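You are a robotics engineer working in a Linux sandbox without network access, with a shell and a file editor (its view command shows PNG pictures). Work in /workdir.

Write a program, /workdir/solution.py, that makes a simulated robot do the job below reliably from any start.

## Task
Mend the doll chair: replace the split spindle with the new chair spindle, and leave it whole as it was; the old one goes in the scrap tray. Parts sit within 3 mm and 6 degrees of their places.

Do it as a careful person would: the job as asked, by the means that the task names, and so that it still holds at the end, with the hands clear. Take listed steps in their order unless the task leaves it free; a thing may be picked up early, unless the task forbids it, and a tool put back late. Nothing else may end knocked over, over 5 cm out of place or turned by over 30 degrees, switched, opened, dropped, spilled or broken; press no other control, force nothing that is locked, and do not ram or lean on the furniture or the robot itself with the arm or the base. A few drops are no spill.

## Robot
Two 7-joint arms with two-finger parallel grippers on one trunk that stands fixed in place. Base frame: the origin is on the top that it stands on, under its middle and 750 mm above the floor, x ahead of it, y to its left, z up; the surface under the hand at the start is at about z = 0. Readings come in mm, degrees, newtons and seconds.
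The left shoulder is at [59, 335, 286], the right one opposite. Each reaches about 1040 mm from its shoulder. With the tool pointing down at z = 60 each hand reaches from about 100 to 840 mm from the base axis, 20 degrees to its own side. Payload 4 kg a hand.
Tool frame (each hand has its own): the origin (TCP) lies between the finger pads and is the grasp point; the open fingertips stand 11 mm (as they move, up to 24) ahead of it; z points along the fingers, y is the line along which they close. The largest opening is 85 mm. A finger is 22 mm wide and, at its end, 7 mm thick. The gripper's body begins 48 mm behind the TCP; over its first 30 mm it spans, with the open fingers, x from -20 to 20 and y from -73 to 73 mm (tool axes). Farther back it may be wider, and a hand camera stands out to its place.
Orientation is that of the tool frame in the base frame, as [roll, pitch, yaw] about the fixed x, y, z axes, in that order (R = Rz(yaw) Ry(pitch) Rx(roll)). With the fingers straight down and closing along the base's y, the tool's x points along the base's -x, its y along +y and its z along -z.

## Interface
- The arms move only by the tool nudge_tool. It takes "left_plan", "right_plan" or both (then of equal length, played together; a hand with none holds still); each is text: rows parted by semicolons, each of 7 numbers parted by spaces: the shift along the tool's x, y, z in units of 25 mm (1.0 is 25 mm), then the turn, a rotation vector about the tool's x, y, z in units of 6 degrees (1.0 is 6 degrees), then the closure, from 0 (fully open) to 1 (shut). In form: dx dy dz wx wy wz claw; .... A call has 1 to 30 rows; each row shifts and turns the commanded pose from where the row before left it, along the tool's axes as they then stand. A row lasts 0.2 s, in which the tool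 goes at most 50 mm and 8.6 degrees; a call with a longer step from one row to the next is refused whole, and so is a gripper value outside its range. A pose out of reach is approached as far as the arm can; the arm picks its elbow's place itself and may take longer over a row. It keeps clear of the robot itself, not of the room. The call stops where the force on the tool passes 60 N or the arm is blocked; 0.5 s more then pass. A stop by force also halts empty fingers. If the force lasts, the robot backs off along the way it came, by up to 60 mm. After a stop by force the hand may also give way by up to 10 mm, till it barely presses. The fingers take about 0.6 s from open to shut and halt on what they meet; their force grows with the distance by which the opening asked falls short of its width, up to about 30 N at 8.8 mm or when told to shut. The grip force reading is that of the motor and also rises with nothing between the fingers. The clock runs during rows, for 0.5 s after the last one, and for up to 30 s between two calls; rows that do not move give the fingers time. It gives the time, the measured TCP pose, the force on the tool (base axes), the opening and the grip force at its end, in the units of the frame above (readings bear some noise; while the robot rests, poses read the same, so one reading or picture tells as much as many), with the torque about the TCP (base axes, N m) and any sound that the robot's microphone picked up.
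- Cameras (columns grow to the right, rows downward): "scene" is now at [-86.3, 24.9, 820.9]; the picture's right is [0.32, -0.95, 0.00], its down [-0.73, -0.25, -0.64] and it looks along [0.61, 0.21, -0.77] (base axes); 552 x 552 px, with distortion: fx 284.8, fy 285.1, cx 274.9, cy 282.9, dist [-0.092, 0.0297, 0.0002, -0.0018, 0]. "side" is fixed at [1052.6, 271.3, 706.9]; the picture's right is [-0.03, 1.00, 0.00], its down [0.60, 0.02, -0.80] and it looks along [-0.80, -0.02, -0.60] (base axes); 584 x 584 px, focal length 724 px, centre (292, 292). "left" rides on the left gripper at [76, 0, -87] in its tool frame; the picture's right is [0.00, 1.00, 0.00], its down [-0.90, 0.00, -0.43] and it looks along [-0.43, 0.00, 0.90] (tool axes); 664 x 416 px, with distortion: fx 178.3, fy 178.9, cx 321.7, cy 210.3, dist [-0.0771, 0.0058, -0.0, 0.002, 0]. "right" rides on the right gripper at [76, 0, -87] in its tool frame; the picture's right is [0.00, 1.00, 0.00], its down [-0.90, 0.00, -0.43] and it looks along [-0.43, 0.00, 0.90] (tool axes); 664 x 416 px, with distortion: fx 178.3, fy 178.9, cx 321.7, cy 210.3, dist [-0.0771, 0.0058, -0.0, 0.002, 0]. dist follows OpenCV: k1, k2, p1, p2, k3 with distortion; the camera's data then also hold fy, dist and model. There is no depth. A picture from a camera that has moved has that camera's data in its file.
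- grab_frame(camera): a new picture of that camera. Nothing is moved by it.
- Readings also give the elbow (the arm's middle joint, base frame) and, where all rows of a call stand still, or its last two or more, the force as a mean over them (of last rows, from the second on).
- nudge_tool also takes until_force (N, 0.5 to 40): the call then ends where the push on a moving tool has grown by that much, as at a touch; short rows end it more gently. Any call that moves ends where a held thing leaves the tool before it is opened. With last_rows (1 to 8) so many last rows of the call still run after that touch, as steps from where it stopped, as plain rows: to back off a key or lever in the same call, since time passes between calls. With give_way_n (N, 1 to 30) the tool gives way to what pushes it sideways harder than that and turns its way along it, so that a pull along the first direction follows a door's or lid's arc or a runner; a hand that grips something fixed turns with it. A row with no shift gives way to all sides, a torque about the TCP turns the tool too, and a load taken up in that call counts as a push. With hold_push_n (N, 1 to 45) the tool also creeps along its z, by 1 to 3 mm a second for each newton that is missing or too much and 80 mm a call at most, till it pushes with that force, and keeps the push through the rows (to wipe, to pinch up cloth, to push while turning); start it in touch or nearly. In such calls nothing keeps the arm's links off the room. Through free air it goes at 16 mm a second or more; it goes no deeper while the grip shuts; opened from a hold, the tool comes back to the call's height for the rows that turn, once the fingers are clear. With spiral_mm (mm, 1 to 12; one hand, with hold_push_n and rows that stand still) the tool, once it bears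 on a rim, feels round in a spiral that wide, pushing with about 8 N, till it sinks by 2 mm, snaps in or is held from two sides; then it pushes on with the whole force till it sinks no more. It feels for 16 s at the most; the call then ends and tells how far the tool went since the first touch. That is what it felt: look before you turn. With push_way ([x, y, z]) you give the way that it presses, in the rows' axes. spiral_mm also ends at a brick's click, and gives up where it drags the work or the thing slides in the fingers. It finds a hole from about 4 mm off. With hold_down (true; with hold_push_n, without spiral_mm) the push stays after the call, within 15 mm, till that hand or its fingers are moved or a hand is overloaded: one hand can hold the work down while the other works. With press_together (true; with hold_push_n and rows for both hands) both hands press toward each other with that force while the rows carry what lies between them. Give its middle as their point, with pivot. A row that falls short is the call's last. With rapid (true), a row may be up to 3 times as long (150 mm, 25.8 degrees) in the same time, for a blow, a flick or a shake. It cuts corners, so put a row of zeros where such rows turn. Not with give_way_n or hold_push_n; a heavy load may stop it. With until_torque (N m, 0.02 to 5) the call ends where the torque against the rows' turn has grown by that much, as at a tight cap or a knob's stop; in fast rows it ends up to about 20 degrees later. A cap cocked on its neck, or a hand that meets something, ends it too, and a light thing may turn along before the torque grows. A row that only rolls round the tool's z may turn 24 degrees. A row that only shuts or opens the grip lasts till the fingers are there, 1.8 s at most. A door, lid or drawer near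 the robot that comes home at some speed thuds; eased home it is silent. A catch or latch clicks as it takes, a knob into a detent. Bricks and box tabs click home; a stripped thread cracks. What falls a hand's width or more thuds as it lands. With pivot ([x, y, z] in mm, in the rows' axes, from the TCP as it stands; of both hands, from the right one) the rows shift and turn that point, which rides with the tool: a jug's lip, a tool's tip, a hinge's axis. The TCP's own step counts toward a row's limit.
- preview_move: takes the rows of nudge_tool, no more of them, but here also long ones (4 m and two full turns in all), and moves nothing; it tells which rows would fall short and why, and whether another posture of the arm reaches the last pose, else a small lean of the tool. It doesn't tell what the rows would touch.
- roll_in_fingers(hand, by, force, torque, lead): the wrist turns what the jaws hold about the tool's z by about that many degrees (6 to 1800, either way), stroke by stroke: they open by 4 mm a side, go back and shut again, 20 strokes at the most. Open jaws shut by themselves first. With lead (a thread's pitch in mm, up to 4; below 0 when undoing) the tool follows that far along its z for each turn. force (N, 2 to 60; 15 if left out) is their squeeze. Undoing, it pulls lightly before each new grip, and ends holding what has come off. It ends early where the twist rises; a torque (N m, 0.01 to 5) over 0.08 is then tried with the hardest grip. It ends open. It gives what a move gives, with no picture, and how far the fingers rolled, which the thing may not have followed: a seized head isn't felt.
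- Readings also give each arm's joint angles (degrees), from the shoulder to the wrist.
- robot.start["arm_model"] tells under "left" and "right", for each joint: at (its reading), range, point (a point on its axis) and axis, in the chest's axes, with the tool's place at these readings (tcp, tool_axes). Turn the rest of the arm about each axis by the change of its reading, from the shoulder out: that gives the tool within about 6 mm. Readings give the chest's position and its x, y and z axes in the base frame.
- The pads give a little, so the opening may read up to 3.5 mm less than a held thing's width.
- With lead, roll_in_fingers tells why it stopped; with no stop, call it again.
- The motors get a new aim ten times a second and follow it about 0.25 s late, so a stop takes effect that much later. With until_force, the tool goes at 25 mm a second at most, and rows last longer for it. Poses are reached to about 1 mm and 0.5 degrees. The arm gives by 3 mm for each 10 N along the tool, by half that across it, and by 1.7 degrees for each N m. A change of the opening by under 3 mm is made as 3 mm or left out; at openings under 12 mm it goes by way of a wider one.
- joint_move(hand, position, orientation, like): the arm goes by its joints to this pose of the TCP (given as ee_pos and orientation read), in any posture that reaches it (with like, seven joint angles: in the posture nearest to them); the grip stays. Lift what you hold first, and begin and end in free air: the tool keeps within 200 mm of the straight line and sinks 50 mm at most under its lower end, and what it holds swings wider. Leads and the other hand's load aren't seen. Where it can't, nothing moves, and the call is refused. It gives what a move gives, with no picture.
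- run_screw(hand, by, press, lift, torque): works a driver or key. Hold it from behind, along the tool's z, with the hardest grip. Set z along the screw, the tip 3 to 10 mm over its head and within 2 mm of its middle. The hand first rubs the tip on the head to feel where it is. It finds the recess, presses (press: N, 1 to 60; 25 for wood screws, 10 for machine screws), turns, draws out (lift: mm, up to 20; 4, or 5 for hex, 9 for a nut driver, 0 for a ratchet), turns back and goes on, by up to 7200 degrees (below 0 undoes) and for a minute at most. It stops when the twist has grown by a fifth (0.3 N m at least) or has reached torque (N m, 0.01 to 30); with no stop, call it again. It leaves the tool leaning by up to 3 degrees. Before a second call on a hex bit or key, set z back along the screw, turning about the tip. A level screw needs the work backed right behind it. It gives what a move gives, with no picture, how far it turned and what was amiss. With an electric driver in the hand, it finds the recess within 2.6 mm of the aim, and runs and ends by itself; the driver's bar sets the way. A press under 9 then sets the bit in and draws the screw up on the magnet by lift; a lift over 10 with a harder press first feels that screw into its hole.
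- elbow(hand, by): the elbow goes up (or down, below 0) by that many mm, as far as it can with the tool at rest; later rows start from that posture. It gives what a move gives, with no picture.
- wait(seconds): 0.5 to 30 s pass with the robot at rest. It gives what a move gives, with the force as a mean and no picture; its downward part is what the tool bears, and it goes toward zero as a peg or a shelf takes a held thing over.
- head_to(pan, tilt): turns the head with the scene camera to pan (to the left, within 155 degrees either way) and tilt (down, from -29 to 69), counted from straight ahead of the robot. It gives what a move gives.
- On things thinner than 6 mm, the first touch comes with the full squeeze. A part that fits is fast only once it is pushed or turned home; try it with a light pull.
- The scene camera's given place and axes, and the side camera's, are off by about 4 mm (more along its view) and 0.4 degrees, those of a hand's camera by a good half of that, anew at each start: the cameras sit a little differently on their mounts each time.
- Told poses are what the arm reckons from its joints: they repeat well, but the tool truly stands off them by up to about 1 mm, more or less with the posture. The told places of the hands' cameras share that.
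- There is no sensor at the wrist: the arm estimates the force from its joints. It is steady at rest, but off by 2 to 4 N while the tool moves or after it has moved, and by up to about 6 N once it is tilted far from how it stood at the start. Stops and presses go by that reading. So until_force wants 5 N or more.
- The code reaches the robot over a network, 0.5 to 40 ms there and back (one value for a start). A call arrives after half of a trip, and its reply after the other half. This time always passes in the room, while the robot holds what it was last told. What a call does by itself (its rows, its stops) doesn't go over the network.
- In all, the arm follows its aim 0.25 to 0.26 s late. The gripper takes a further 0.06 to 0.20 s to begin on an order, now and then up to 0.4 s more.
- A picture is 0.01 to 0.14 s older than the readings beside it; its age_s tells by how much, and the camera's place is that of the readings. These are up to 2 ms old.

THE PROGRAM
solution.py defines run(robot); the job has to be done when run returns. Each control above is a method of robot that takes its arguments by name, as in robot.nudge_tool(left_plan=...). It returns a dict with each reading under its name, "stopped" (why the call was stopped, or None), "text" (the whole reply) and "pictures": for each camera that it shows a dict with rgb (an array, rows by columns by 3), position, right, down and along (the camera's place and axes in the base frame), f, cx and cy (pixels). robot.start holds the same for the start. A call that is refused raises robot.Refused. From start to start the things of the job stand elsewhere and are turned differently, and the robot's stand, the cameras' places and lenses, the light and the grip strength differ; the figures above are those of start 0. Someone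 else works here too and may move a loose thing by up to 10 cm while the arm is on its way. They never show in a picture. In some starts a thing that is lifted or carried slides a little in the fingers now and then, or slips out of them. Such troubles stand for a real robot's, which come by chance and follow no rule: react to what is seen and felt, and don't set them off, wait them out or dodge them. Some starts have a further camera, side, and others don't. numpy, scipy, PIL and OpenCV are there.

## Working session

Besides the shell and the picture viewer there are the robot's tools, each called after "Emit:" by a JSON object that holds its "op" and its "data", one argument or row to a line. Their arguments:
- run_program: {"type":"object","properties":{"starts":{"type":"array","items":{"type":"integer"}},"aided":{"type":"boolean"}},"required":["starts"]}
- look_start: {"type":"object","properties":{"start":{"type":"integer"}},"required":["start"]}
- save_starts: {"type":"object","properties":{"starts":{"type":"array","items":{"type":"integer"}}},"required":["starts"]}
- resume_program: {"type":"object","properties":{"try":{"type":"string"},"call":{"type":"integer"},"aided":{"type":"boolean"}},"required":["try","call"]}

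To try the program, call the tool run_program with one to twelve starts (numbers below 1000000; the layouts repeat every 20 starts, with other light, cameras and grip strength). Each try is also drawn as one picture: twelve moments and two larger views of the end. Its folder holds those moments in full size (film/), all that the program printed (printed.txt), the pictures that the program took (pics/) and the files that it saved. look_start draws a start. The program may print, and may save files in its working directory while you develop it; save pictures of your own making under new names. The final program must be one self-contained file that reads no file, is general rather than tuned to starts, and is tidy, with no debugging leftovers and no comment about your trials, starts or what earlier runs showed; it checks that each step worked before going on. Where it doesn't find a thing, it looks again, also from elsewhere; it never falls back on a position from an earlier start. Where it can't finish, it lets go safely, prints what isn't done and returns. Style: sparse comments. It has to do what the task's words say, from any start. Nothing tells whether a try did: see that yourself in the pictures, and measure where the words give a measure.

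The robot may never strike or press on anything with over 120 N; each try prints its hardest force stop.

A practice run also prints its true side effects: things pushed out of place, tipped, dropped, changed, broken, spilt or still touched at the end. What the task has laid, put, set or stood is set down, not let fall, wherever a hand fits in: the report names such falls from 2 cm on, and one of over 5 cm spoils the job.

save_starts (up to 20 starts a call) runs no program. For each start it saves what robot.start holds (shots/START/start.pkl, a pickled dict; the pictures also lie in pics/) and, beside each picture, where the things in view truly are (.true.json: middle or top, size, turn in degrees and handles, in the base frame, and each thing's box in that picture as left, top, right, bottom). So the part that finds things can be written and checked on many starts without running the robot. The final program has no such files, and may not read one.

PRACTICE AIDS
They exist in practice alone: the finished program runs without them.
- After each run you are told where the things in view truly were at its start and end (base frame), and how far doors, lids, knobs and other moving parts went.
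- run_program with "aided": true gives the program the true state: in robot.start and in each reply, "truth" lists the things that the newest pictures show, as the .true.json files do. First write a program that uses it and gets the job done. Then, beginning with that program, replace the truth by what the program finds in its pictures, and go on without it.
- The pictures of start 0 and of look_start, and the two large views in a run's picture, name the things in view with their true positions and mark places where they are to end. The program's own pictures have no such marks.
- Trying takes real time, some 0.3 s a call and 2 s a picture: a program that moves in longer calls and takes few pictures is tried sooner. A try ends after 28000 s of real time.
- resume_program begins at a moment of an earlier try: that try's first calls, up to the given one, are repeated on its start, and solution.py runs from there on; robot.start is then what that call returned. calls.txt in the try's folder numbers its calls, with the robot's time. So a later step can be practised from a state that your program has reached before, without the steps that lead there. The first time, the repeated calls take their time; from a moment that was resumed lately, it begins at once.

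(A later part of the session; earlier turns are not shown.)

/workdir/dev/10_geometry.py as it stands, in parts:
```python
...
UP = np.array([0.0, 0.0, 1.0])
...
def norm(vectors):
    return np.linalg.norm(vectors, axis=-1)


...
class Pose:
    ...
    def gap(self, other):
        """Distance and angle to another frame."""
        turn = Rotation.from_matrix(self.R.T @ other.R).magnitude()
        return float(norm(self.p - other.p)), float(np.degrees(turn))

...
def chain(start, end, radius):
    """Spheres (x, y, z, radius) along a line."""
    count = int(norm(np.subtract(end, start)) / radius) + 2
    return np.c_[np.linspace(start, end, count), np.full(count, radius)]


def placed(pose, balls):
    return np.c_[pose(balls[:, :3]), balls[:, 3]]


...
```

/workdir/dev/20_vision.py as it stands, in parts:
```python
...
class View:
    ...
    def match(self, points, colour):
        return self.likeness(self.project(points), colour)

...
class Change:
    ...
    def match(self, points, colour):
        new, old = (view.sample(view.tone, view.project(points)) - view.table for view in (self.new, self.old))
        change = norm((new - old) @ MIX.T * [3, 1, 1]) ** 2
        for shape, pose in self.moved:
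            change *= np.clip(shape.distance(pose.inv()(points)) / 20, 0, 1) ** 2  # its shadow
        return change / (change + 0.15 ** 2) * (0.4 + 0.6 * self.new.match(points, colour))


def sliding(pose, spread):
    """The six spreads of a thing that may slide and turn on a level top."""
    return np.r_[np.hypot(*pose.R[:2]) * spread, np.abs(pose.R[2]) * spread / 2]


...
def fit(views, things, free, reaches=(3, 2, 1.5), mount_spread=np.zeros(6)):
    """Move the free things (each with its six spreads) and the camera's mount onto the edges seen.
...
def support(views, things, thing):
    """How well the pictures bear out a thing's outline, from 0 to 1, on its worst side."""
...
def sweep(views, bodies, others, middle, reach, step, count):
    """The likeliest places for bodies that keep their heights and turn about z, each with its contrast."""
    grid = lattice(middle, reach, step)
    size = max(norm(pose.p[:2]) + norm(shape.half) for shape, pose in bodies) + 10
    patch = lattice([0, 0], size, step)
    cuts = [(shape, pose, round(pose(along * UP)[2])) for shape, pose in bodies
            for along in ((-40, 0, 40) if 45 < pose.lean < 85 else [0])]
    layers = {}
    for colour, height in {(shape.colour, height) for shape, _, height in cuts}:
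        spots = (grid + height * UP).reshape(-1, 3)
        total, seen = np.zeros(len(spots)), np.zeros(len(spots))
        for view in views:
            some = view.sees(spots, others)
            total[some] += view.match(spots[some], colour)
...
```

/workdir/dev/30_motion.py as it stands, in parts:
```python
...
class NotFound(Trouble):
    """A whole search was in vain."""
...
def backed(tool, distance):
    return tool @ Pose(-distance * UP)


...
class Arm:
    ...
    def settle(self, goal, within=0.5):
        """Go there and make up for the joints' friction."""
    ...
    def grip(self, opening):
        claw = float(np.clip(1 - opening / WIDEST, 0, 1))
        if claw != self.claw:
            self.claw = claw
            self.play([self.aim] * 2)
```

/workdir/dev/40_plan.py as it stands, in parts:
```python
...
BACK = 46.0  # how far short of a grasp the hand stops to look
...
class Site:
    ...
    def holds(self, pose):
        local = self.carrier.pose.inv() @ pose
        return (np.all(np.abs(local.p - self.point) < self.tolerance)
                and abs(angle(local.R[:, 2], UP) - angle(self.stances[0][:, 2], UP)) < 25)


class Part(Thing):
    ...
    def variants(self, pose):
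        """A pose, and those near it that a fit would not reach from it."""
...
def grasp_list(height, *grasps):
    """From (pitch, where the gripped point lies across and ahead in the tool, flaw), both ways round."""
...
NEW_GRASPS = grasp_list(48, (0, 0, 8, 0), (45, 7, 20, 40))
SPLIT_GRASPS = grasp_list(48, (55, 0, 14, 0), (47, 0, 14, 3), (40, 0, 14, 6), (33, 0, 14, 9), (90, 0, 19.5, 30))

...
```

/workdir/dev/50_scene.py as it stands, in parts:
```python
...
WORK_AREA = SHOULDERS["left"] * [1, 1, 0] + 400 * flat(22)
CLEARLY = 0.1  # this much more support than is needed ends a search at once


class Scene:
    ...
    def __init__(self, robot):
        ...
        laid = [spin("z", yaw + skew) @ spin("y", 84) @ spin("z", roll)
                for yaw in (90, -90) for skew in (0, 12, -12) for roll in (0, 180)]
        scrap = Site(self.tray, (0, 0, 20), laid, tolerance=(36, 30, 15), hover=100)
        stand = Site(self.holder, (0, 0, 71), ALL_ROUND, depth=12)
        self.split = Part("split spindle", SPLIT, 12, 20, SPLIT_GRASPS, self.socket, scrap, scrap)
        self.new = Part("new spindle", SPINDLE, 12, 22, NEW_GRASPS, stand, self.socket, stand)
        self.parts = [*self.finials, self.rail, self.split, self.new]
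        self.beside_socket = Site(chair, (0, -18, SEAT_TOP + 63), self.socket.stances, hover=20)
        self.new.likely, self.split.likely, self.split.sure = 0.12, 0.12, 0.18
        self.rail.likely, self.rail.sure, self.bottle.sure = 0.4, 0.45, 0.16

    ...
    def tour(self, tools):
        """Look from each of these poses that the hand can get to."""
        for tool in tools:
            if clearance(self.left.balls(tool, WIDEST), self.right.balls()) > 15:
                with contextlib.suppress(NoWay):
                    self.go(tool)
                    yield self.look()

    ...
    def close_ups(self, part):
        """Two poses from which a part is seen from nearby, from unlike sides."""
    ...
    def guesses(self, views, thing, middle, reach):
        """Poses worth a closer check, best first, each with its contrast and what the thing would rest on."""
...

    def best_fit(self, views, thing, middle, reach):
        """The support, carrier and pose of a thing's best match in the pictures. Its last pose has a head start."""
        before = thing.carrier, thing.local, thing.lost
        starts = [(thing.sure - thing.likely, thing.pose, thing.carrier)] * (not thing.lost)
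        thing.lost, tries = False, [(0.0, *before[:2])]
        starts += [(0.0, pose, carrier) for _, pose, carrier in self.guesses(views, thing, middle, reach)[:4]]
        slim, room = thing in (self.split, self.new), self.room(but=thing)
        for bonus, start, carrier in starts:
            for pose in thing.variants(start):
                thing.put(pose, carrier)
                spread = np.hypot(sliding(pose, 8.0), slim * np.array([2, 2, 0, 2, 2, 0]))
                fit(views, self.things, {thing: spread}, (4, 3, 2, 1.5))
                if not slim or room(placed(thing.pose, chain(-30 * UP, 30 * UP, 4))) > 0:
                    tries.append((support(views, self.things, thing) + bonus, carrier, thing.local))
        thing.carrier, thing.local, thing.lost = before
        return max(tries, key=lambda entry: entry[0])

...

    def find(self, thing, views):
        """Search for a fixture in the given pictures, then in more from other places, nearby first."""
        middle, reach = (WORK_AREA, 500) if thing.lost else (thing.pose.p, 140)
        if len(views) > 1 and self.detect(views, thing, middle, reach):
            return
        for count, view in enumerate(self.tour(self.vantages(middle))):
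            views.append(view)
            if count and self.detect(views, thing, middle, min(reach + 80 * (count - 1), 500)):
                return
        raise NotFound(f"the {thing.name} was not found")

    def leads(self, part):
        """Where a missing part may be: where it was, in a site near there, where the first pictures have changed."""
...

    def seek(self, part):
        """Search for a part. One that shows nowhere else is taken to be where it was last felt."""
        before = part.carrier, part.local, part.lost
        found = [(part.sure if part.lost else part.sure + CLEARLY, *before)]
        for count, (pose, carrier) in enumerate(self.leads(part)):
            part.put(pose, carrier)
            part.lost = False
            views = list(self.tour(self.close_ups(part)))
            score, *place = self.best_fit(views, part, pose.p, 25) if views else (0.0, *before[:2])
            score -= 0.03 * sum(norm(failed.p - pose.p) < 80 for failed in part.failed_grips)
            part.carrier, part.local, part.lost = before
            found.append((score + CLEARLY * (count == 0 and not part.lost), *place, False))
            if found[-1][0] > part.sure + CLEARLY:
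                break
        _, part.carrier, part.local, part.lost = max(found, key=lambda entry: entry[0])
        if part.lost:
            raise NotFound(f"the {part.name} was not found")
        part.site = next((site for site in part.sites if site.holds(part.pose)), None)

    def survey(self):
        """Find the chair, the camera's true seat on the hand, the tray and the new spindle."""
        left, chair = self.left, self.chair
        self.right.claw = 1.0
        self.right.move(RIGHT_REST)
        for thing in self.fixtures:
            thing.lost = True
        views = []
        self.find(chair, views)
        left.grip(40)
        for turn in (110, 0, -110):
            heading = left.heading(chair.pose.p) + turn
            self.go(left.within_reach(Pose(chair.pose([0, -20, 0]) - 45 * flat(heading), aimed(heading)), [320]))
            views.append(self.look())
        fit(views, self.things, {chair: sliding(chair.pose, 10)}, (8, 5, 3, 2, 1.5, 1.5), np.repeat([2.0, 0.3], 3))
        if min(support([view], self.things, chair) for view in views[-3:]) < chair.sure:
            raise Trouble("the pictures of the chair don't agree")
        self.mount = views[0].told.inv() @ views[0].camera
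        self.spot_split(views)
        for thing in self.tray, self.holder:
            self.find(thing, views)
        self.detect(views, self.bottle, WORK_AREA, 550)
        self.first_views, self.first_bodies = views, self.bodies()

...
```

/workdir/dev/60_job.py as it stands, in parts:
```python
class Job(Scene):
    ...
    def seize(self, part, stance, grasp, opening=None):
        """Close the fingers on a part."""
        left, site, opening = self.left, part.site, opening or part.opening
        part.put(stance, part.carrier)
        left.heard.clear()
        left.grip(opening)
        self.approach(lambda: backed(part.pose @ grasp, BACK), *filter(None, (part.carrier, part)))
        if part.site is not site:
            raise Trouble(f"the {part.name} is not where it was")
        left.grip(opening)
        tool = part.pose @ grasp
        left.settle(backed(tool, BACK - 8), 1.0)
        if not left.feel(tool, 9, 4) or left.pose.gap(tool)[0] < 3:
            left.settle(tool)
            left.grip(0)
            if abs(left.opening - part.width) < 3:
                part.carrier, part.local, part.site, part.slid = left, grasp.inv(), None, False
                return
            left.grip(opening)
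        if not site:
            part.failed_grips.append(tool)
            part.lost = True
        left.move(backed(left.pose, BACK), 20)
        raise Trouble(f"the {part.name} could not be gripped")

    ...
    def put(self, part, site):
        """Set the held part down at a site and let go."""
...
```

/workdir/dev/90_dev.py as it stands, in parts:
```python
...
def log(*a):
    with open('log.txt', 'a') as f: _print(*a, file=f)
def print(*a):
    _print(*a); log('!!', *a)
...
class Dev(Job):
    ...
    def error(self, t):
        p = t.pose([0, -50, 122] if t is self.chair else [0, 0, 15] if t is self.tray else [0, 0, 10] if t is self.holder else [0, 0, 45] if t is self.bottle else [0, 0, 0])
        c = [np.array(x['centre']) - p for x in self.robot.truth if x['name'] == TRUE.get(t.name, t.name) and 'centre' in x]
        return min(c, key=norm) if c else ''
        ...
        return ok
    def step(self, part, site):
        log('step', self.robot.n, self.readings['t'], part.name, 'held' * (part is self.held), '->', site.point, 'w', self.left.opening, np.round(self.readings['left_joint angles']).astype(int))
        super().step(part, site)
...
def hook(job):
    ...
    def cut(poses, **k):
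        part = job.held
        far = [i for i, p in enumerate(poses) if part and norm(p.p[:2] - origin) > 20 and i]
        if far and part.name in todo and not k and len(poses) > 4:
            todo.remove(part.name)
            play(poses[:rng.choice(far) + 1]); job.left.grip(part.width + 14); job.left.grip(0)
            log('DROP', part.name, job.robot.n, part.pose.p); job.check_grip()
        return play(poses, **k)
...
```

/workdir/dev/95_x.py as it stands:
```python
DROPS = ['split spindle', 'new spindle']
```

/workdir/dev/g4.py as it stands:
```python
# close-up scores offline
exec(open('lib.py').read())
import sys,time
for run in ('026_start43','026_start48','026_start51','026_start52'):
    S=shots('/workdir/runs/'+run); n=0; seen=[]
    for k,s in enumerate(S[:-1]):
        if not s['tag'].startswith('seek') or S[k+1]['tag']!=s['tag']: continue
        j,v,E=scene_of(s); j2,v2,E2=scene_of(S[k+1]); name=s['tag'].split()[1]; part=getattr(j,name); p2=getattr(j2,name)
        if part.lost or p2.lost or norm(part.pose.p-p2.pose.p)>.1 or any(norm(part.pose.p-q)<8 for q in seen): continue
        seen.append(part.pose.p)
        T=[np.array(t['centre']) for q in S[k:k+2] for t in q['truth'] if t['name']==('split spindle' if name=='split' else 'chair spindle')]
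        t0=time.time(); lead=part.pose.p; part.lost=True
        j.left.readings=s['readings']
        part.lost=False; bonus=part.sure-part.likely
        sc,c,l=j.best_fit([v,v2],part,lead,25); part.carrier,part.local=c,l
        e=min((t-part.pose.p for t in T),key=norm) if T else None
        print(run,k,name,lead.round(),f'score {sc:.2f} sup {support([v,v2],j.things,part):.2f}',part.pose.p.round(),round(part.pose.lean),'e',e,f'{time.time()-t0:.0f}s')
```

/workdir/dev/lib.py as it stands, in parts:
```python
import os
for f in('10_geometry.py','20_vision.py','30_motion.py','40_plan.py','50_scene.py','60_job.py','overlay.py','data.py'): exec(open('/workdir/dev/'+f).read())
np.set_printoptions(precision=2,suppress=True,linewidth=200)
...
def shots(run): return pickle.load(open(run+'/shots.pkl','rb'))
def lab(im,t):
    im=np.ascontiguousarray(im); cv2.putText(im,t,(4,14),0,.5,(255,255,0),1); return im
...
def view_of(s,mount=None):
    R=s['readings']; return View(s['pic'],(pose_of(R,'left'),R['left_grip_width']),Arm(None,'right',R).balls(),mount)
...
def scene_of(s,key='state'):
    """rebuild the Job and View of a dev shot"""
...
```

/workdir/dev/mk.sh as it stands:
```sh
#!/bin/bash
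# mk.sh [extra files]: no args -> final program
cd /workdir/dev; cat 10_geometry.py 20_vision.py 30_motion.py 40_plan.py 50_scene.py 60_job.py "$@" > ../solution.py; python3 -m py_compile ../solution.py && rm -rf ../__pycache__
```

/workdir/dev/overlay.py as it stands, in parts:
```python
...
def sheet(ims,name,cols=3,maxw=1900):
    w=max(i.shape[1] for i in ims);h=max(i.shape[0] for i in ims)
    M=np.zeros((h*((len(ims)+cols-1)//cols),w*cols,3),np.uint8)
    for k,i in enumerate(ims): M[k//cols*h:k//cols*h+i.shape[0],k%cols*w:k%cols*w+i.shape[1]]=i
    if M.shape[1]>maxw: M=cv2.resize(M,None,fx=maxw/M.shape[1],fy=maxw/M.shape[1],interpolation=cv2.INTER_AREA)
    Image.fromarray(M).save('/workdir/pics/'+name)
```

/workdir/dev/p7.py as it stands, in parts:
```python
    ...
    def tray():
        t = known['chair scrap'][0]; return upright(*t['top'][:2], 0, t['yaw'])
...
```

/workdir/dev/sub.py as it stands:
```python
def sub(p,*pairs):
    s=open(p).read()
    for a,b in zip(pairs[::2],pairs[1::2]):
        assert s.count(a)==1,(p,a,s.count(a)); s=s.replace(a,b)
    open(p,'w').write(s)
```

```bash
cd /workdir/dev; cat > /tmp/e.py <<'E'
import sys; sys.path.insert(0,'/workdir/dev')
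from sub import sub
s=open('50_scene.py').read()
a=s.index('    def best_fit('); b=s.index('    def find(')
s=s[:a]+'''    def best_fit(self, views, thing, middle, reach, head_start=0.0):
        """The support, carrier and pose of a thing's best match. Its present pose, if any, may have a head start."""
        before = thing.carrier, thing.local, thing.lost
        starts = [(head_start, thing.pose, thing.carrier)] * (not thing.lost)
        thing.lost, tries = False, [(0.0, *before[:2])]
        starts += [(0.0, pose, carrier) for _, pose, carrier in self.guesses(views, thing, middle, reach)[:4]]
        slim, room = thing in (self.split, self.new), self.room(but=thing)
        for bonus, start, carrier in starts:
            for pose in thing.variants(start):
                thing.put(pose, carrier)
                spread = np.hypot(sliding(pose, 8.0), slim * np.array([2, 2, 0, 2, 2, 0]))
                fit(views, self.things, {thing: spread}, (4, 3, 2, 1.5))
                if not slim or room(placed(thing.pose, chain(-30 * UP, 30 * UP, 4))) > 0:
                    tries.append((support(views, self.things, thing) + bonus, carrier, thing.local))
        thing.carrier, thing.local, thing.lost = before
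        return max(tries, key=lambda entry: entry[0])

    def detect(self, views, thing, middle, reach):
        """Put a fixture where the pictures bear it out best, if they do so well enough."""
        score, *place = self.best_fit(views, thing, middle, reach, thing.sure - thing.likely)
        if score >= thing.sure:
            thing.carrier, thing.local, thing.lost = *place, False
        return score >= thing.sure

'''+s[b:]
a=s.index('    def seek('); b=s.index('    def survey(')
s=s[:a]+'''    def seek(self, part):
        """Search for a part. One that shows clearly nowhere else is taken to be where it was last felt."""
        before, clear = (part.carrier, part.local, part.lost), part.sure + 0.1
        found = [(part.sure if part.lost else clear, *before)]
        for pose, carrier in self.leads(part):
            head_start = clear - part.likely if len(found) == 1 and not part.lost else 0.0
            part.put(pose, carrier)
            part.lost = False
            views = list(self.tour(self.close_ups(part)))
            score, *place = self.best_fit(views, part, pose.p, 25, head_start) if views else (0.0, *before[:2])
            score -= 0.03 * sum(norm(failed.p - pose.p) < 80 for failed in part.failed_grips)
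            found.append((score, *place, False))
            part.carrier, part.local, part.lost = before
            if score > clear:
                break
        _, part.carrier, part.local, part.lost = max(found, key=lambda entry: entry[0])
        if part.lost:
            raise NotFound(f"the {part.name} was not found")
        part.site = next((site for site in part.sites if site.holds(part.pose)), None)

'''+s[b:]
open('50_scene.py','w').write(s)
sub('50_scene.py','''CLEARLY = 0.1  # this much more support than is needed ends a search at once
''','','= 0.12, 0.12, 0.18','= 0.12, 0.11, 0.14')
sub('40_plan.py','''(33, 0, 14, 9), (90, 0, 19.5, 30))''','''(33, 0, 14, 9), (90, 0, 19.5, 45))
SPLIT_GRASPS += grasp_list(0, (90, 0, 19.5, 30))''')
sub('90_dev.py','''    def step(self''','''    def best_fit(self, views, thing, *a):
        r = super().best_fit(views, thing, *a)
        if thing in self.parts:
            b = thing.carrier, thing.local; thing.carrier, thing.local = r[1:]
            log('  ? detect', thing.name, len(views), f'{r[0]:.2f}', thing.pose.p, round(thing.pose.lean), 'e', self.error(thing)); thing.carrier, thing.local = b
        return r
    def step(self''')
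E
python3 /tmp/e.py; grep -n "def leads" -A22 50_scene.py; ./mk.sh 90_dev.py 95_x.py
```

```text
229:    def leads(self, part):
230-        """Where a missing part may be: where it was, in a site near there, where the first pictures have changed."""
231-        middle, changes, tried = part.pose.p, [], []
232-        if not part.lost:
233-            yield part.pose, part.carrier
234-        for site in dict.fromkeys(part.sites):
235-            vacant = all(other.site is not site for other in self.parts)
236-            if site.depth and vacant and norm((site.pose().p - middle)[:2]) < 100:
237-                yield site.pose(), site.carrier
238-        moved = [other for other in self.parts if other.site is not other.origin]
239-        moved = ([(other.shape, other.origin.pose()) for other in moved]
240-                 + [(other.shape, other.pose) for other in moved if other is not part])
241-        for batch in self.first_views[:2], self.first_views[2:]:
242-            for old in batch:
243-                self.left.grip(old.grip[1])
244-                changes += [Change(view, old, self.first_bodies, moved) for view in self.tour([old.grip[0]])]
245-            self.left.grip(40)
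246-            for contrast, pose, carrier in self.guesses(changes, part, middle, 350):
247-                if contrast > 0.15 and len(tried) <= len(changes) and all(norm(pose.p - spot) > 45 for spot in tried):
248-                    tried.append(pose.p)
249-                    yield pose, carrier
250-
251-    def seek(self, part):
```

```bash
cd /workdir/dev; cat > /tmp/e.py <<'E'
import sys; sys.path.insert(0,'/workdir/dev')
from sub import sub
sub('60_job.py','''        left.settle(backed(tool, BACK - 8), 1.0)
        if not left.feel''','''        left.settle(backed(tool, BACK - 8), 1.0)
        astray = not site
        if not left.feel''',
'''                return
            left.grip(opening)
        if not site:
            part.failed_grips.append(tool)
            part.lost = True
''','''                return
            astray |= left.opening < part.width / 2
            left.grip(opening)
        if astray:
            part.failed_grips.append(tool)
            part.site, part.lost = None, True
''')
sub('90_dev.py',"norm(p.p[:2] - origin) > 20 and i]","norm(p.p[:2] - origin) > 20 and i and (part is not job.split or norm((p.p - job.tray.pose.p)[:2]) > 70)]")
E
python3 /tmp/e.py; echo "DROPS, SEED = ['split spindle', 'new spindle'], 1" > 95_x.py; ./mk.sh 90_dev.py 95_x.py
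```

```text
(no output)
```

Emit:
{"op": "run_program", "data": {
  "starts": [43,48,51,53],
  "aided": true
}}

```text
start 43: the program ran to its end; ended at 598 s after 138 calls; force stops 0; side effects: none; picture: runs/027_start43/film.png
truly, at the start (base frame, mm): doll chair middle [538.0, 334.0, 122.0], turned 4.0 degrees; chair spindle middle [505.0, 382.0, 154.0], turned 4.0 degrees; chair spindle middle [385.0, 520.0, 71.0], turned 60.0 degrees; chair spindle middle [564.0, 385.0, 154.0], turned 4.0 degrees; crest rail middle [535.0, 384.0, 218.0], turned 4.0 degrees; walnut finial middle [475.0, 380.0, 243.0], turned 4.0 degrees; walnut finial middle [594.0, 387.0, 243.0], turned 4.0 degrees; split spindle middle [535.0, 384.0, 154.0], turned 4.0 degrees; chair scrap top [452.0, 119.0, 5.0], turned -106.0 degrees; oil bottle middle [407.0, -25.0, 45.0], turned 45.0 degrees; wax brush middle [353.0, -80.0, 20.0], turned 45.0 degrees
truly, at the end (base frame, mm): doll chair middle [538.0, 334.0, 122.0], turned 4.0 degrees; chair spindle middle [505.0, 382.0, 154.0], turned 4.0 degrees; chair spindle middle [385.0, 520.0, 71.0], turned 60.0 degrees; chair spindle middle [564.0, 385.0, 154.0], turned 4.0 degrees; crest rail middle [535.0, 384.0, 218.0], turned 4.0 degrees; walnut finial middle [475.0, 380.0, 243.0], turned 4.0 degrees; walnut finial middle [594.0, 387.0, 243.0], turned 4.0 degrees; split spindle middle [535.0, 384.0, 154.0], turned 4.0 degrees; chair scrap top [452.0, 119.0, 5.0], turned -106.0 degrees; oil bottle middle [407.0, -25.0, 45.0], turned 45.0 degrees; wax brush middle [353.0, -80.0, 20.0], turned 45.0 degrees; beeswax tin middle [293.0, -140.0, 15.0], turned 45.0 degrees
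solution.py:472: RuntimeWarning: invalid value encountered in divide
  kernels[shape.colour, height] += weights[-1] * (core / core.sum() - 0.7 * rim / rim.sum())
Trouble: the spindle holder was not found
Trouble: the spindle holder was not found
Trouble: the spindle holder was not found
Trouble: the spindle holder was not found
Not done: the split spindle is not in its place.
Not done: the new spindle is not in its place.

start 48: the program ran to its end; ended at 599 s after 138 calls; force stops 0; side effects: none; picture: runs/027_start48/film.png
truly, at the start (base frame, mm): doll chair middle [501.0, 381.0, 122.0], turned 58.0 degrees; chair spindle middle [443.0, 382.0, 154.0], turned 58.0 degrees; chair spindle middle [623.0, 484.0, 71.0], turned 18.0 degrees; chair spindle middle [474.0, 433.0, 154.0], turned 58.0 degrees; crest rail middle [459.0, 408.0, 218.0], turned 58.0 degrees; walnut finial middle [427.0, 357.0, 243.0], turned 58.0 degrees; walnut finial middle [490.0, 459.0, 243.0], turned 58.0 degrees; split spindle middle [459.0, 408.0, 154.0], turned 58.0 degrees; chair scrap top [572.0, 130.0, 5.0], turned 89.0 degrees; oil bottle middle [478.0, -25.0, 45.0], turned 45.0 degrees; wax brush middle [424.0, -80.0, 20.0], turned 45.0 degrees; oak gift tray middle [284.0, 53.0, 15.0], turned 45.0 degrees; beeswax tin middle [363.0, -140.0, 15.0], turned 45.0 degrees
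truly, at the end (base frame, mm): doll chair middle [501.0, 381.0, 122.0], turned 58.0 degrees; chair spindle middle [443.0, 382.0, 154.0], turned 58.0 degrees; chair spindle middle [623.0, 484.0, 71.0], turned 18.0 degrees; chair spindle middle [474.0, 433.0, 154.0], turned 58.0 degrees; crest rail middle [459.0, 408.0, 218.0], turned 58.0 degrees; walnut finial middle [427.0, 357.0, 243.0], turned 58.0 degrees; walnut finial middle [490.0, 459.0, 243.0], turned 58.0 degrees; split spindle middle [459.0, 408.0, 154.0], turned 58.0 degrees; chair scrap top [572.0, 130.0, 5.0], turned 89.0 degrees; beeswax tin middle [363.0, -140.0, 15.0], turned 45.0 degrees; wax brush middle [424.0, -80.0, 20.0], turned 45.0 degrees; oil bottle middle [478.0, -25.0, 45.0], turned 45.0 degrees
solution.py:472: RuntimeWarning: invalid value encountered in divide
  kernels[shape.colour, height] += weights[-1] * (core / core.sum() - 0.7 * rim / rim.sum())
Trouble: the spindle holder was not found
Trouble: the spindle holder was not found
Trouble: the spindle holder was not found
Trouble: the spindle holder was not found
Not done: the split spindle is not in its place.
Not done: the new spindle is not in its place.

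start 51: the program ran to its end; ended at 613 s after 138 calls; force stops 0; side effects: none; picture: runs/027_start51/film.png
truly, at the start (base frame, mm): doll chair middle [601.0, 236.0, 122.0], turned -7.0 degrees; chair spindle middle [578.0, 290.0, 154.0], turned -7.0 degrees; chair spindle middle [664.0, 427.0, 71.0], turned 37.0 degrees; chair spindle middle [637.0, 282.0, 154.0], turned -7.0 degrees; crest rail middle [607.0, 286.0, 218.0], turned -7.0 degrees; walnut finial middle [548.0, 294.0, 243.0], turned -7.0 degrees; walnut finial middle [667.0, 278.0, 243.0], turned -7.0 degrees; split spindle middle [607.0, 286.0, 154.0], turned -7.0 degrees; chair scrap top [355.0, 398.0, 5.0], turned 47.0 degrees; oil bottle middle [478.0, -25.0, 45.0], turned 45.0 degrees; oak gift tray middle [284.0, 53.0, 15.0], turned 45.0 degrees
truly, at the end (base frame, mm): doll chair middle [601.0, 236.0, 122.0], turned -7.0 degrees; chair spindle middle [578.0, 290.0, 154.0], turned -7.0 degrees; chair spindle middle [664.0, 427.0, 71.0], turned 37.0 degrees; chair spindle middle [637.0, 282.0, 154.0], turned -7.0 degrees; crest rail middle [607.0, 286.0, 218.0], turned -7.0 degrees; walnut finial middle [548.0, 294.0, 243.0], turned -7.0 degrees; walnut finial middle [667.0, 278.0, 243.0], turned -7.0 degrees; split spindle middle [607.0, 286.0, 154.0], turned -7.0 degrees; chair scrap top [355.0, 398.0, 5.0], turned 47.0 degrees; beeswax tin middle [363.0, -140.0, 15.0], turned 45.0 degrees; wax brush middle [424.0, -80.0, 20.0], turned 45.0 degrees; oil bottle middle [478.0, -25.0, 45.0], turned 45.0 degrees
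solution.py:472: RuntimeWarning: invalid value encountered in divide
  kernels[shape.colour, height] += weights[-1] * (core / core.sum() - 0.7 * rim / rim.sum())
Trouble: the spindle holder was not found
Trouble: the spindle holder was not found
Trouble: the spindle holder was not found
Trouble: the spindle holder was not found
Not done: the split spindle is not in its place.
Not done: the new spindle is not in its place.

start 53: the program ran to its end; ended at 602 s after 138 calls; force stops 0; side effects: none; picture: runs/027_start53/film.png
truly, at the start (base frame, mm): doll chair middle [612.0, 284.0, 122.0], turned 54.0 degrees; chair spindle middle [554.0, 290.0, 154.0], turned 54.0 degrees; chair spindle middle [468.0, 449.0, 71.0], turned 54.0 degrees; chair spindle middle [589.0, 338.0, 154.0], turned 54.0 degrees; crest rail middle [572.0, 314.0, 218.0], turned 54.0 degrees; walnut finial middle [536.0, 266.0, 243.0], turned 54.0 degrees; walnut finial middle [607.0, 362.0, 243.0], turned 54.0 degrees; split spindle middle [572.0, 314.0, 154.0], turned 54.0 degrees; chair scrap top [437.0, 181.0, 5.0], turned 81.0 degrees; oil bottle middle [443.0, -61.0, 45.0], turned 45.0 degrees; wax brush middle [388.0, -115.0, 20.0], turned 45.0 degrees; oak gift tray middle [248.0, 18.0, 15.0], turned 45.0 degrees
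truly, at the end (base frame, mm): doll chair middle [612.0, 284.0, 122.0], turned 54.0 degrees; chair spindle middle [554.0, 290.0, 154.0], turned 54.0 degrees; chair spindle middle [468.0, 449.0, 71.0], turned 54.0 degrees; chair spindle middle [589.0, 338.0, 154.0], turned 54.0 degrees; crest rail middle [572.0, 314.0, 218.0], turned 54.0 degrees; walnut finial middle [536.0, 266.0, 243.0], turned 54.0 degrees; walnut finial middle [607.0, 362.0, 243.0], turned 54.0 degrees; split spindle middle [572.0, 314.0, 154.0], turned 54.0 degrees; chair scrap top [437.0, 181.0, 5.0], turned 81.0 degrees; oil bottle middle [443.0, -61.0, 45.0], turned 45.0 degrees; wax brush middle [388.0, -115.0, 20.0], turned 45.0 degrees; beeswax tin middle [328.0, -175.0, 15.0], turned 45.0 degrees
solution.py:472: RuntimeWarning: invalid value encountered in divide
  kernels[shape.colour, height] += weights[-1] * (core / core.sum() - 0.7 * rim / rim.sum())
Trouble: the spindle holder was not found
Trouble: the spindle holder was not found
Trouble: the spindle holder was not found
Trouble: the spindle holder was not found
Not done: the split spindle is not in its place.
Not done: the new spindle is not in its place.
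```

```bash
cd /workdir/dev; python3 - <<'E'
from sub import sub
sub('20_vision.py','round(pose(along * UP)[2]))','round(pose(along * UP)[2], 1))')
E
cat > g5.py <<'E'
# offline survey check
exec(open('lib.py').read())
import sys,time
S=shots('/workdir/runs/'+sys.argv[1]); j,v,E=scene_of(S[5]); V=[]
for s in S[:5]:
    v=view_of(s,j.mount); v.table=s['table']; V.append(v)
for t in j.tray,j.holder,j.bottle:
    b=t.pose; t.lost=True; t0=time.time(); print(t.name,j.detect(V,t,WORK_AREA,500),t.pose.gap(b)[0],time.time()-t0)
E
export OMP_NUM_THREADS=1; python3 g5.py 026_start52; ./mk.sh 90_dev.py 95_x.py
```

```text
scrap tray True 3.2155493553843715e-13 2.607487440109253
spindle holder True 3.457650183405701e-13 11.538569927215576
oil bottle True 1.8620016083058543e-12 13.303972721099854
```

Emit:
{"op": "run_program", "data": {
  "starts": [43,48,51,53],
  "aided": true
}}

```text
start 43: the program ran to its end; ended at 1355 s after 507 calls; force stops 0; side effects: chair split was dropped, not set down; picture: runs/028_start43/film.png
truly, at the start (base frame, mm): doll chair middle [538.0, 334.0, 122.0], turned 4.0 degrees; chair spindle middle [505.0, 382.0, 154.0], turned 4.0 degrees; chair spindle middle [385.0, 520.0, 71.0], turned 60.0 degrees; chair spindle middle [564.0, 385.0, 154.0], turned 4.0 degrees; crest rail middle [535.0, 384.0, 218.0], turned 4.0 degrees; walnut finial middle [475.0, 380.0, 243.0], turned 4.0 degrees; walnut finial middle [594.0, 387.0, 243.0], turned 4.0 degrees; split spindle middle [535.0, 384.0, 154.0], turned 4.0 degrees; chair scrap top [452.0, 119.0, 5.0], turned -106.0 degrees; oil bottle middle [407.0, -25.0, 45.0], turned 45.0 degrees; wax brush middle [353.0, -80.0, 20.0], turned 45.0 degrees
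truly, at the end (base frame, mm): doll chair middle [538.0, 334.0, 122.0], turned 4.0 degrees; chair spindle middle [504.0, 382.0, 154.0], turned 3.0 degrees; chair spindle middle [385.0, 520.0, 71.0], turned 60.0 degrees; chair spindle middle [564.0, 385.0, 154.0], turned 4.0 degrees; crest rail middle [541.0, 281.0, 116.0], turned 4.0 degrees; walnut finial middle [494.0, 309.0, 115.0], turned -88.0 degrees; walnut finial middle [585.0, 315.0, 115.0], turned 3.0 degrees; split spindle middle [299.0, 180.0, 7.0], turned -107.0 degrees; chair scrap top [452.0, 119.0, 5.0], turned -106.0 degrees; oil bottle middle [407.0, -25.0, 45.0], turned 45.0 degrees; wax brush middle [353.0, -80.0, 20.0], turned 45.0 degrees; oak gift tray middle [224.0, 63.0, 15.0], turned 45.0 degrees; scrap tray middle [452.0, 119.0, 15.0], turned -106.0 degrees; beeswax tin middle [293.0, -140.0, 15.0], turned 45.0 degrees
Trouble: the split spindle slipped out of the fingers
Trouble: the split spindle could not be gripped
Trouble: the split spindle was not found
Trouble: the split spindle slipped out of the fingers
Trouble: the split spindle could not be gripped
Trouble: the split spindle was not found
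Trouble: the split spindle was not found
Not done: the finial is not in its place.
Not done: the finial is not in its place.
Not done: the crest rail is not in its place.
Not done: the split spindle is not in its place.
Not done: the new spindle is not in its place.

start 48: the program ran to its end; ended at 478 s after 240 calls; force stops 0; side effects: none; picture: runs/028_start48/film.png
truly, at the start (base frame, mm): doll chair middle [501.0, 381.0, 122.0], turned 58.0 degrees; chair spindle middle [443.0, 382.0, 154.0], turned 58.0 degrees; chair spindle middle [623.0, 484.0, 71.0], turned 18.0 degrees; chair spindle middle [474.0, 433.0, 154.0], turned 58.0 degrees; crest rail middle [459.0, 408.0, 218.0], turned 58.0 degrees; walnut finial middle [427.0, 357.0, 243.0], turned 58.0 degrees; walnut finial middle [490.0, 459.0, 243.0], turned 58.0 degrees; split spindle middle [459.0, 408.0, 154.0], turned 58.0 degrees; chair scrap top [572.0, 130.0, 5.0], turned 89.0 degrees; oil bottle middle [478.0, -25.0, 45.0], turned 45.0 degrees; wax brush middle [424.0, -80.0, 20.0], turned 45.0 degrees; oak gift tray middle [284.0, 53.0, 15.0], turned 45.0 degrees; beeswax tin middle [363.0, -140.0, 15.0], turned 45.0 degrees
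truly, at the end (base frame, mm): doll chair middle [502.0, 380.0, 122.0], turned 58.0 degrees; chair spindle middle [444.0, 381.0, 154.0], turned 58.0 degrees; chair spindle middle [511.0, 373.0, 117.0], turned -171.0 degrees; chair spindle middle [475.0, 432.0, 154.0], turned 59.0 degrees; crest rail middle [547.0, 352.0, 116.0], turned 59.0 degrees; walnut finial middle [496.0, 332.0, 115.0], turned -33.0 degrees; walnut finial middle [544.0, 408.0, 115.0], turned 61.0 degrees; split spindle middle [572.0, 130.0, 12.0], turned -92.0 degrees; chair scrap top [572.0, 130.0, 5.0], turned 89.0 degrees; beeswax tin middle [363.0, -140.0, 15.0], turned 45.0 degrees; wax brush middle [424.0, -80.0, 20.0], turned 45.0 degrees; spindle holder middle [623.0, 484.0, 10.0], turned 18.0 degrees; oil bottle middle [478.0, -25.0, 45.0], turned 45.0 degrees
Trouble: the new spindle slipped out of the fingers
Trouble: the new spindle lies where it can't be taken
Trouble: the new spindle lies where it can't be taken
Trouble: the new spindle lies where it can't be taken
Trouble: the new spindle lies where it can't be taken
Trouble: the new spindle lies where it can't be taken
Trouble: the new spindle lies where it can't be taken
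Trouble: the new spindle lies where it can't be taken
Trouble: the new spindle lies where it can't be taken
Trouble: the new spindle lies where it can't be taken
Trouble: the new spindle lies where it can't be taken
Trouble: the new spindle lies where it can't be taken
Trouble: the new spindle lies where it can't be taken
Trouble: the new spindle lies where it can't be taken
Trouble: the new spindle lies where it can't be taken
Not done: the finial is not in its place.
Not done: the finial is not in its place.
Not done: the crest rail is not in its place.
Not done: the new spindle is not in its place.

start 51: the program ran to its end; ended at 412 s after 214 calls; force stops 0; side effects: none; picture: runs/028_start51/film.png
truly, at the start (base frame, mm): doll chair middle [601.0, 236.0, 122.0], turned -7.0 degrees; chair spindle middle [578.0, 290.0, 154.0], turned -7.0 degrees; chair spindle middle [664.0, 427.0, 71.0], turned 37.0 degrees; chair spindle middle [637.0, 282.0, 154.0], turned -7.0 degrees; crest rail middle [607.0, 286.0, 218.0], turned -7.0 degrees; walnut finial middle [548.0, 294.0, 243.0], turned -7.0 degrees; walnut finial middle [667.0, 278.0, 243.0], turned -7.0 degrees; split spindle middle [607.0, 286.0, 154.0], turned -7.0 degrees; chair scrap top [355.0, 398.0, 5.0], turned 47.0 degrees; oil bottle middle [478.0, -25.0, 45.0], turned 45.0 degrees; oak gift tray middle [284.0, 53.0, 15.0], turned 45.0 degrees
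truly, at the end (base frame, mm): doll chair middle [601.0, 236.0, 122.0], turned -8.0 degrees; chair spindle middle [579.0, 290.0, 154.0], turned -8.0 degrees; chair spindle middle [560.0, 357.0, 7.0], turned 100.0 degrees; chair spindle middle [638.0, 282.0, 154.0], turned -8.0 degrees; crest rail middle [595.0, 184.0, 116.0], turned -8.0 degrees; walnut finial middle [554.0, 221.0, 115.0], turned -99.0 degrees; walnut finial middle [643.0, 209.0, 115.0], turned -8.0 degrees; split spindle middle [358.0, 399.0, 12.0], turned -134.0 degrees; chair scrap top [355.0, 398.0, 5.0], turned 47.0 degrees; spindle holder middle [664.0, 427.0, 10.0], turned 37.0 degrees; beeswax tin middle [363.0, -140.0, 15.0], turned 45.0 degrees; wax brush middle [424.0, -80.0, 20.0], turned 45.0 degrees; oil bottle middle [478.0, -25.0, 45.0], turned 45.0 degrees; scrap tray middle [355.0, 398.0, 15.0], turned 47.0 degrees
Trouble: the new spindle slipped out of the fingers
Trouble: the new spindle lies where it can't be taken
Trouble: the new spindle lies where it can't be taken
Trouble: the new spindle lies where it can't be taken
Trouble: the new spindle lies where it can't be taken
Trouble: the new spindle lies where it can't be taken
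Trouble: the new spindle lies where it can't be taken
Trouble: the new spindle lies where it can't be taken
Trouble: the new spindle lies where it can't be taken
Trouble: the new spindle lies where it can't be taken
Trouble: the new spindle lies where it can't be taken
Trouble: the new spindle lies where it can't be taken
Trouble: the new spindle lies where it can't be taken
Trouble: the new spindle lies where it can't be taken
Trouble: the new spindle lies where it can't be taken
Not done: the finial is not in its place.
Not done: the finial is not in its place.
Not done: the crest rail is not in its place.
Not done: the new spindle is not in its place.

start 53: the program ran to its end; ended at 414 s after 220 calls; force stops 0; side effects: chair split was dropped, not set down; picture: runs/028_start53/film.png
truly, at the start (base frame, mm): doll chair middle [612.0, 284.0, 122.0], turned 54.0 degrees; chair spindle middle [554.0, 290.0, 154.0], turned 54.0 degrees; chair spindle middle [468.0, 449.0, 71.0], turned 54.0 degrees; chair spindle middle [589.0, 338.0, 154.0], turned 54.0 degrees; crest rail middle [572.0, 314.0, 218.0], turned 54.0 degrees; walnut finial middle [536.0, 266.0, 243.0], turned 54.0 degrees; walnut finial middle [607.0, 362.0, 243.0], turned 54.0 degrees; split spindle middle [572.0, 314.0, 154.0], turned 54.0 degrees; chair scrap top [437.0, 181.0, 5.0], turned 81.0 degrees; oil bottle middle [443.0, -61.0, 45.0], turned 45.0 degrees; wax brush middle [388.0, -115.0, 20.0], turned 45.0 degrees; oak gift tray middle [248.0, 18.0, 15.0], turned 45.0 degrees
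truly, at the end (base frame, mm): doll chair middle [612.0, 285.0, 122.0], turned 53.0 degrees; chair spindle middle [554.0, 291.0, 154.0], turned 53.0 degrees; chair spindle middle [468.0, 449.0, 71.0], turned 54.0 degrees; chair spindle middle [590.0, 339.0, 154.0], turned 54.0 degrees; crest rail middle [654.0, 253.0, 116.0], turned 53.0 degrees; walnut finial middle [602.0, 236.0, 115.0], turned -41.0 degrees; walnut finial middle [656.0, 309.0, 115.0], turned 53.0 degrees; split spindle middle [330.0, 218.0, 24.0], turned -161.0 degrees; chair scrap top [437.0, 181.0, 5.0], turned 81.0 degrees; oil bottle middle [443.0, -61.0, 45.0], turned 45.0 degrees; wax brush middle [388.0, -115.0, 20.0], turned 45.0 degrees; beeswax tin middle [328.0, -175.0, 15.0], turned 45.0 degrees; spindle holder middle [468.0, 449.0, 10.0], turned 54.0 degrees
Trouble: the split spindle slipped out of the fingers
Trouble: the split spindle lies where it can't be taken
Trouble: the split spindle lies where it can't be taken
Trouble: the split spindle lies where it can't be taken
Trouble: the split spindle lies where it can't be taken
Trouble: the split spindle lies where it can't be taken
Trouble: the split spindle lies where it can't be taken
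Trouble: the split spindle lies where it can't be taken
Trouble: the split spindle lies where it can't be taken
Trouble: the split spindle lies where it can't be taken
Trouble: the split spindle lies where it can't be taken
Trouble: the split spindle lies where it can't be taken
Trouble: the split spindle lies where it can't be taken
Trouble: the split spindle lies where it can't be taken
Trouble: the split spindle lies where it can't be taken
Not done: the finial is not in its place.
Not done: the finial is not in its place.
Not done: the crest rail is not in its place.
Not done: the split spindle is not in its place.
Not done: the new spindle is not in its place.
```

```bash
cd /workdir/dev; for s in 43 48 51 53; do echo == $s; grep -n -E "DROP|seek|leads|detect|!!|step|split|new s" ../runs/028_start$s/log.txt | sed -n '/DROP/,$p' | cut -c1-200 | uniq -f1 | head -$([ $s = 43 ] && echo 45 || echo 9); done
```

```text
== 43
38:DROP split spindle 164 [295.5 190.7 236.1]
39:!! Trouble: the split spindle slipped out of the fingers
40:step 164 253.1 split spindle  -> (0, 0, 20) w 0.0 [24 27  0 89 -4 93 -7]
41:  seek split spindle shot 22
42:  leads 2 0.32[288. 171.   7.] 0.30[273. 176.   7.] 0.30[303. 166.   7.] 0.26[258. 178.   7.] true [([299.0, 180.0, 7.0], 90)]
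43:  ? detect split spindle 2 0.13 [266.9 157.5   4.7] 90 e [32.1 22.5  2.3]
44:  ? detect split spindle 2 0.15 [553.4 298.  110.7] 90 e [-254.4 -118.  -103.7]
45:  ? detect split spindle 2 0.15 [500.  295.4 127.6] 66 e [-201.  -115.4 -120.6]
46:  leads 5 0.37[310. 188.   7.] 0.34[295. 193.   7.] 0.32[340. 178.   7.] 0.30[285. 171.   7.] true [([299.0, 180.0, 7.0], 90)]
47:  ? detect split spindle 2 0.09 [325.7 183.5   7.4] 90 e [-26.7  -3.5  -0.4]
48:step 210 407.8 split spindle  -> (0, 0, 20) w 39.9 [ 24  21  -5 126   4  33 -92]
49:    35 chair s0.37 d0.5/0.1 e[1.4 1.  0. ] split s0.17 d1.8/0.2 e[-199.7 -114.2 -120.4]
50:    36 chair s0.34 d0.7/0.1 e[0.8 1.4 0. ] split s0.19 d1.5/0.8 e[-201.2 -114.6 -120.6]
51:!! Trouble: the split spindle could not be gripped
52:step 226 430.7 split spindle  -> (0, 0, 20) w 36.0 [ -6  39 -16  71   8  81 -14]
53:  seek split spindle shot 37
54:  ? detect split spindle 2 0.05 [544.2 381.7 153.1] 8 e [-245.2 -201.7 -146.1]
55:  leads 2 0.32[293. 170.   7.] 0.31[308. 165.   7.] 0.29[278. 175.   7.] 0.26[263. 177.   7.] true [([299.0, 180.0, 7.0], 90)]
56:  ? detect split spindle 2 0.12 [296.  169.5   7.4] 90 e [ 3.  10.5 -0.4]
57:  ? detect split spindle 2 0.12 [543.9 300.3 110.1] 90 e [-244.9 -120.3 -103.1]
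58:  ? detect split spindle 2 0.00 [507.2 300.1 131.4] 66 e [-208.2 -120.1 -124.4]
59:  leads 5 0.38[313. 187.   7.] 0.35[298. 192.   7.] 0.35[328. 182.   7.] 0.30[290. 170.   7.] true [([299.0, 180.0, 7.0], 90)]
60:  ? detect split spindle 2 0.09 [312.4 194.5  24.5] 66 e [-13.4 -14.5 -17.5]
61:!! Trouble: the split spindle was not found
62:step 275 600.0 split spindle  -> (0, 0, 20) w 39.5 [ 21  16  -7 128   3  36 -90]
63:  seek split spindle shot 52
64:  ? detect split spindle 2 0.06 [538.3 385.5 153.8] 9 e [-239.3 -205.5 -146.8]
65:  leads 2 0.32[288. 172.   7.] 0.31[305. 167.   7.] 0.29[273. 177.   7.] 0.25[258. 180.   7.] true [([299.0, 180.0, 7.0], 90)]
66:  ? detect split spindle 2 0.16 [261.6 165.6   7.1] 89 e [37.4 14.4 -0.1]
67:  ? detect split spindle 2 0.14 [533.2 300.1 109.7] 90 e [-234.2 -120.1 -102.7]
68:  ? detect split spindle 2 0.00 [507.2 300.1 131.4] 66 e [-208.2 -120.1 -124.4]
69:  leads 5 0.37[313. 187.   7.] 0.35[328. 182.   7.] 0.35[298. 192.   7.] 0.30[283. 197.   7.] true [([299.0, 180.0, 7.0], 90)]
70:  ? detect split spindle 2 0.12 [329.  191.8  28.7] 66 e [-30.  -11.8 -21.7]
71:step 324 774.3 split spindle  -> (0, 0, 20) w 39.9 [ 11  17 -19 128   9  36 -97]
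72:    67 split s0.09 d0.0/0.0 e[37.4 14.4 -0.1]
73:  seek split spindle shot 68
74:  ? detect split spindle 2 0.27 [254.3 167.1   5.1] 89 e [44.7 12.9  1.9]
76:!! Trouble: the split spindle slipped out of the fingers
77:step 344 815.1 split spindle  -> (0, 0, 20) w 5.9 [ 20  33 -30 133  47  24 -45]
78:  seek split spindle shot 70
79:  leads 2 0.34[312. 165.   7.] 0.31[309. 142.   7.] 0.31[297. 170.   7.] 0.30[354.  90.   7.] true [([299.0, 180.0, 7.0], 90)]
80:  ? detect split spindle 2 0.11 [297.  150.3   6.6] 90 e [ 2.  29.7  0.4]
81:  ? detect split spindle 2 0.14 [361.5  87.2   9.6] 88 e [-62.5  92.8  -2.6]
82:  ? detect split spindle 2 0.19 [534.6 301.4 123.8] 66 e [-235.6 -121.4 -116.8]
83:  leads 5 0.36[309. 190.   7.] 0.36[307. 165.   7.] 0.35[294. 195.   7.] 0.35[309. 142.   7.] true [([299.0, 180.0, 7.0], 90)]
== 48
45:DROP new spindle 190 [535.8 441.1 280.5]
46:!! Trouble: the new spindle slipped out of the fingers
47:step 190 298.6 new spindle  -> (0, 0, 154) w 0.0 [-10  24   7  70  -4  86  13]
48:  seek new spindle shot 26
49:  ? detect new spindle 2 0.03 [626.5 491.8  70.3] 8 e [-115.5 -118.8   46.7]
50:  ? detect new spindle 2 0.17 [458.9 432.  109.1] 90 e [16.1  0.  44.9]
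51:  leads 2 0.23[525. 400. 110.] 0.19[522. 415. 110.] 0.18[502. 410. 110.] 0.16[472. 395. 131.] true [([511.0, 373.0, 117.0], 81)]
52:  ? detect new spindle 2 0.36 [510.7 373.  117.8] 78 e [ 0.3 -0.  -0.8]
53:  ? detect new spindle 2 0.08 [480.9 384.  124.2] 66 e [ 30.1 -11.   -7.2]
== 51
46:DROP new spindle 193 [654.2 399.5 209.3]
47:!! Trouble: the new spindle slipped out of the fingers
48:step 193 334.0 new spindle  -> (0, 0, 154) w 0.0 [-7 42  1 52  0 86 94]
49:  seek new spindle shot 28
50:  ? detect new spindle 2 0.11 [677.4 444.6  36.6] 66 e [-117.4  -87.6  -29.6]
51:  leads 2 0.58[562. 357.   7.] 0.52[577. 359.   7.] 0.51[547. 354.   7.] 0.46[592. 362.   7.] true [([560.0, 357.0, 7.0], 90)]
52:  ? detect new spindle 2 0.67 [559.9 356.4   5.7] 90 e [0.1 0.6 1.3]
53:step 213 399.8 new spindle  -> (0, 0, 154) w 39.6 [ -7  30  -6  81   3  69 120]
54:!! Trouble: the new spindle lies where it can't be taken
== 53
38:DROP split spindle 179 [289.6 240.6 266.7]
39:!! Trouble: the split spindle slipped out of the fingers
40:step 179 266.8 split spindle  -> (0, 0, 20) w 0.0 [21 22  1 90  0 96  0]
41:  seek split spindle shot 22
42:  leads 2 0.26[312. 206.   7.] 0.25[310. 233.   7.] 0.24[300. 218.   7.] 0.22[622. 257. 131.] true [([330.0, 218.0, 24.0], 69)]
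43:  ? detect split spindle 2 0.06 [311.9 206.2   6.3] 90 e [18.1 11.8 17.7]
44:  ? detect split spindle 2 0.15 [645.4 270.6 107.6] 90 e [-315.4  -52.6  -83.6]
45:  ? detect split spindle 2 0.08 [346.1 185.7  33.3] 66 e [-16.1  32.3  -9.3]
46:  leads 5 0.28[312. 233.   7.] 0.25[297. 233.   7.] 0.22[627. 257. 131.] 0.20[315. 233.  16.] true [([330.0, 218.0, 24.0], 69)]
```

```bash
cd /workdir/dev; export OMP_NUM_THREADS=1; cat > d4.py <<'E'
exec(open('lib.py').read())
import sys
ims=[]
for a in sys.argv[1:]:
    run,ks=a.split(':'); S=shots('/workdir/runs/'+run)
    for k in ks.split(','):
        ims.append(lab(cv2.resize(S[int(k)]['pic']['rgb'][:320,130:530],None,fx=1.1,fy=1.1),run[-2:]+':'+k))
sheet(ims,'d2.png',4)
E
python3 d4.py 028_start43:22,23,24,25 028_start53:22,23,24,25 028_start48:32,33 028_start51:32,33
```

```text
(no output)
```

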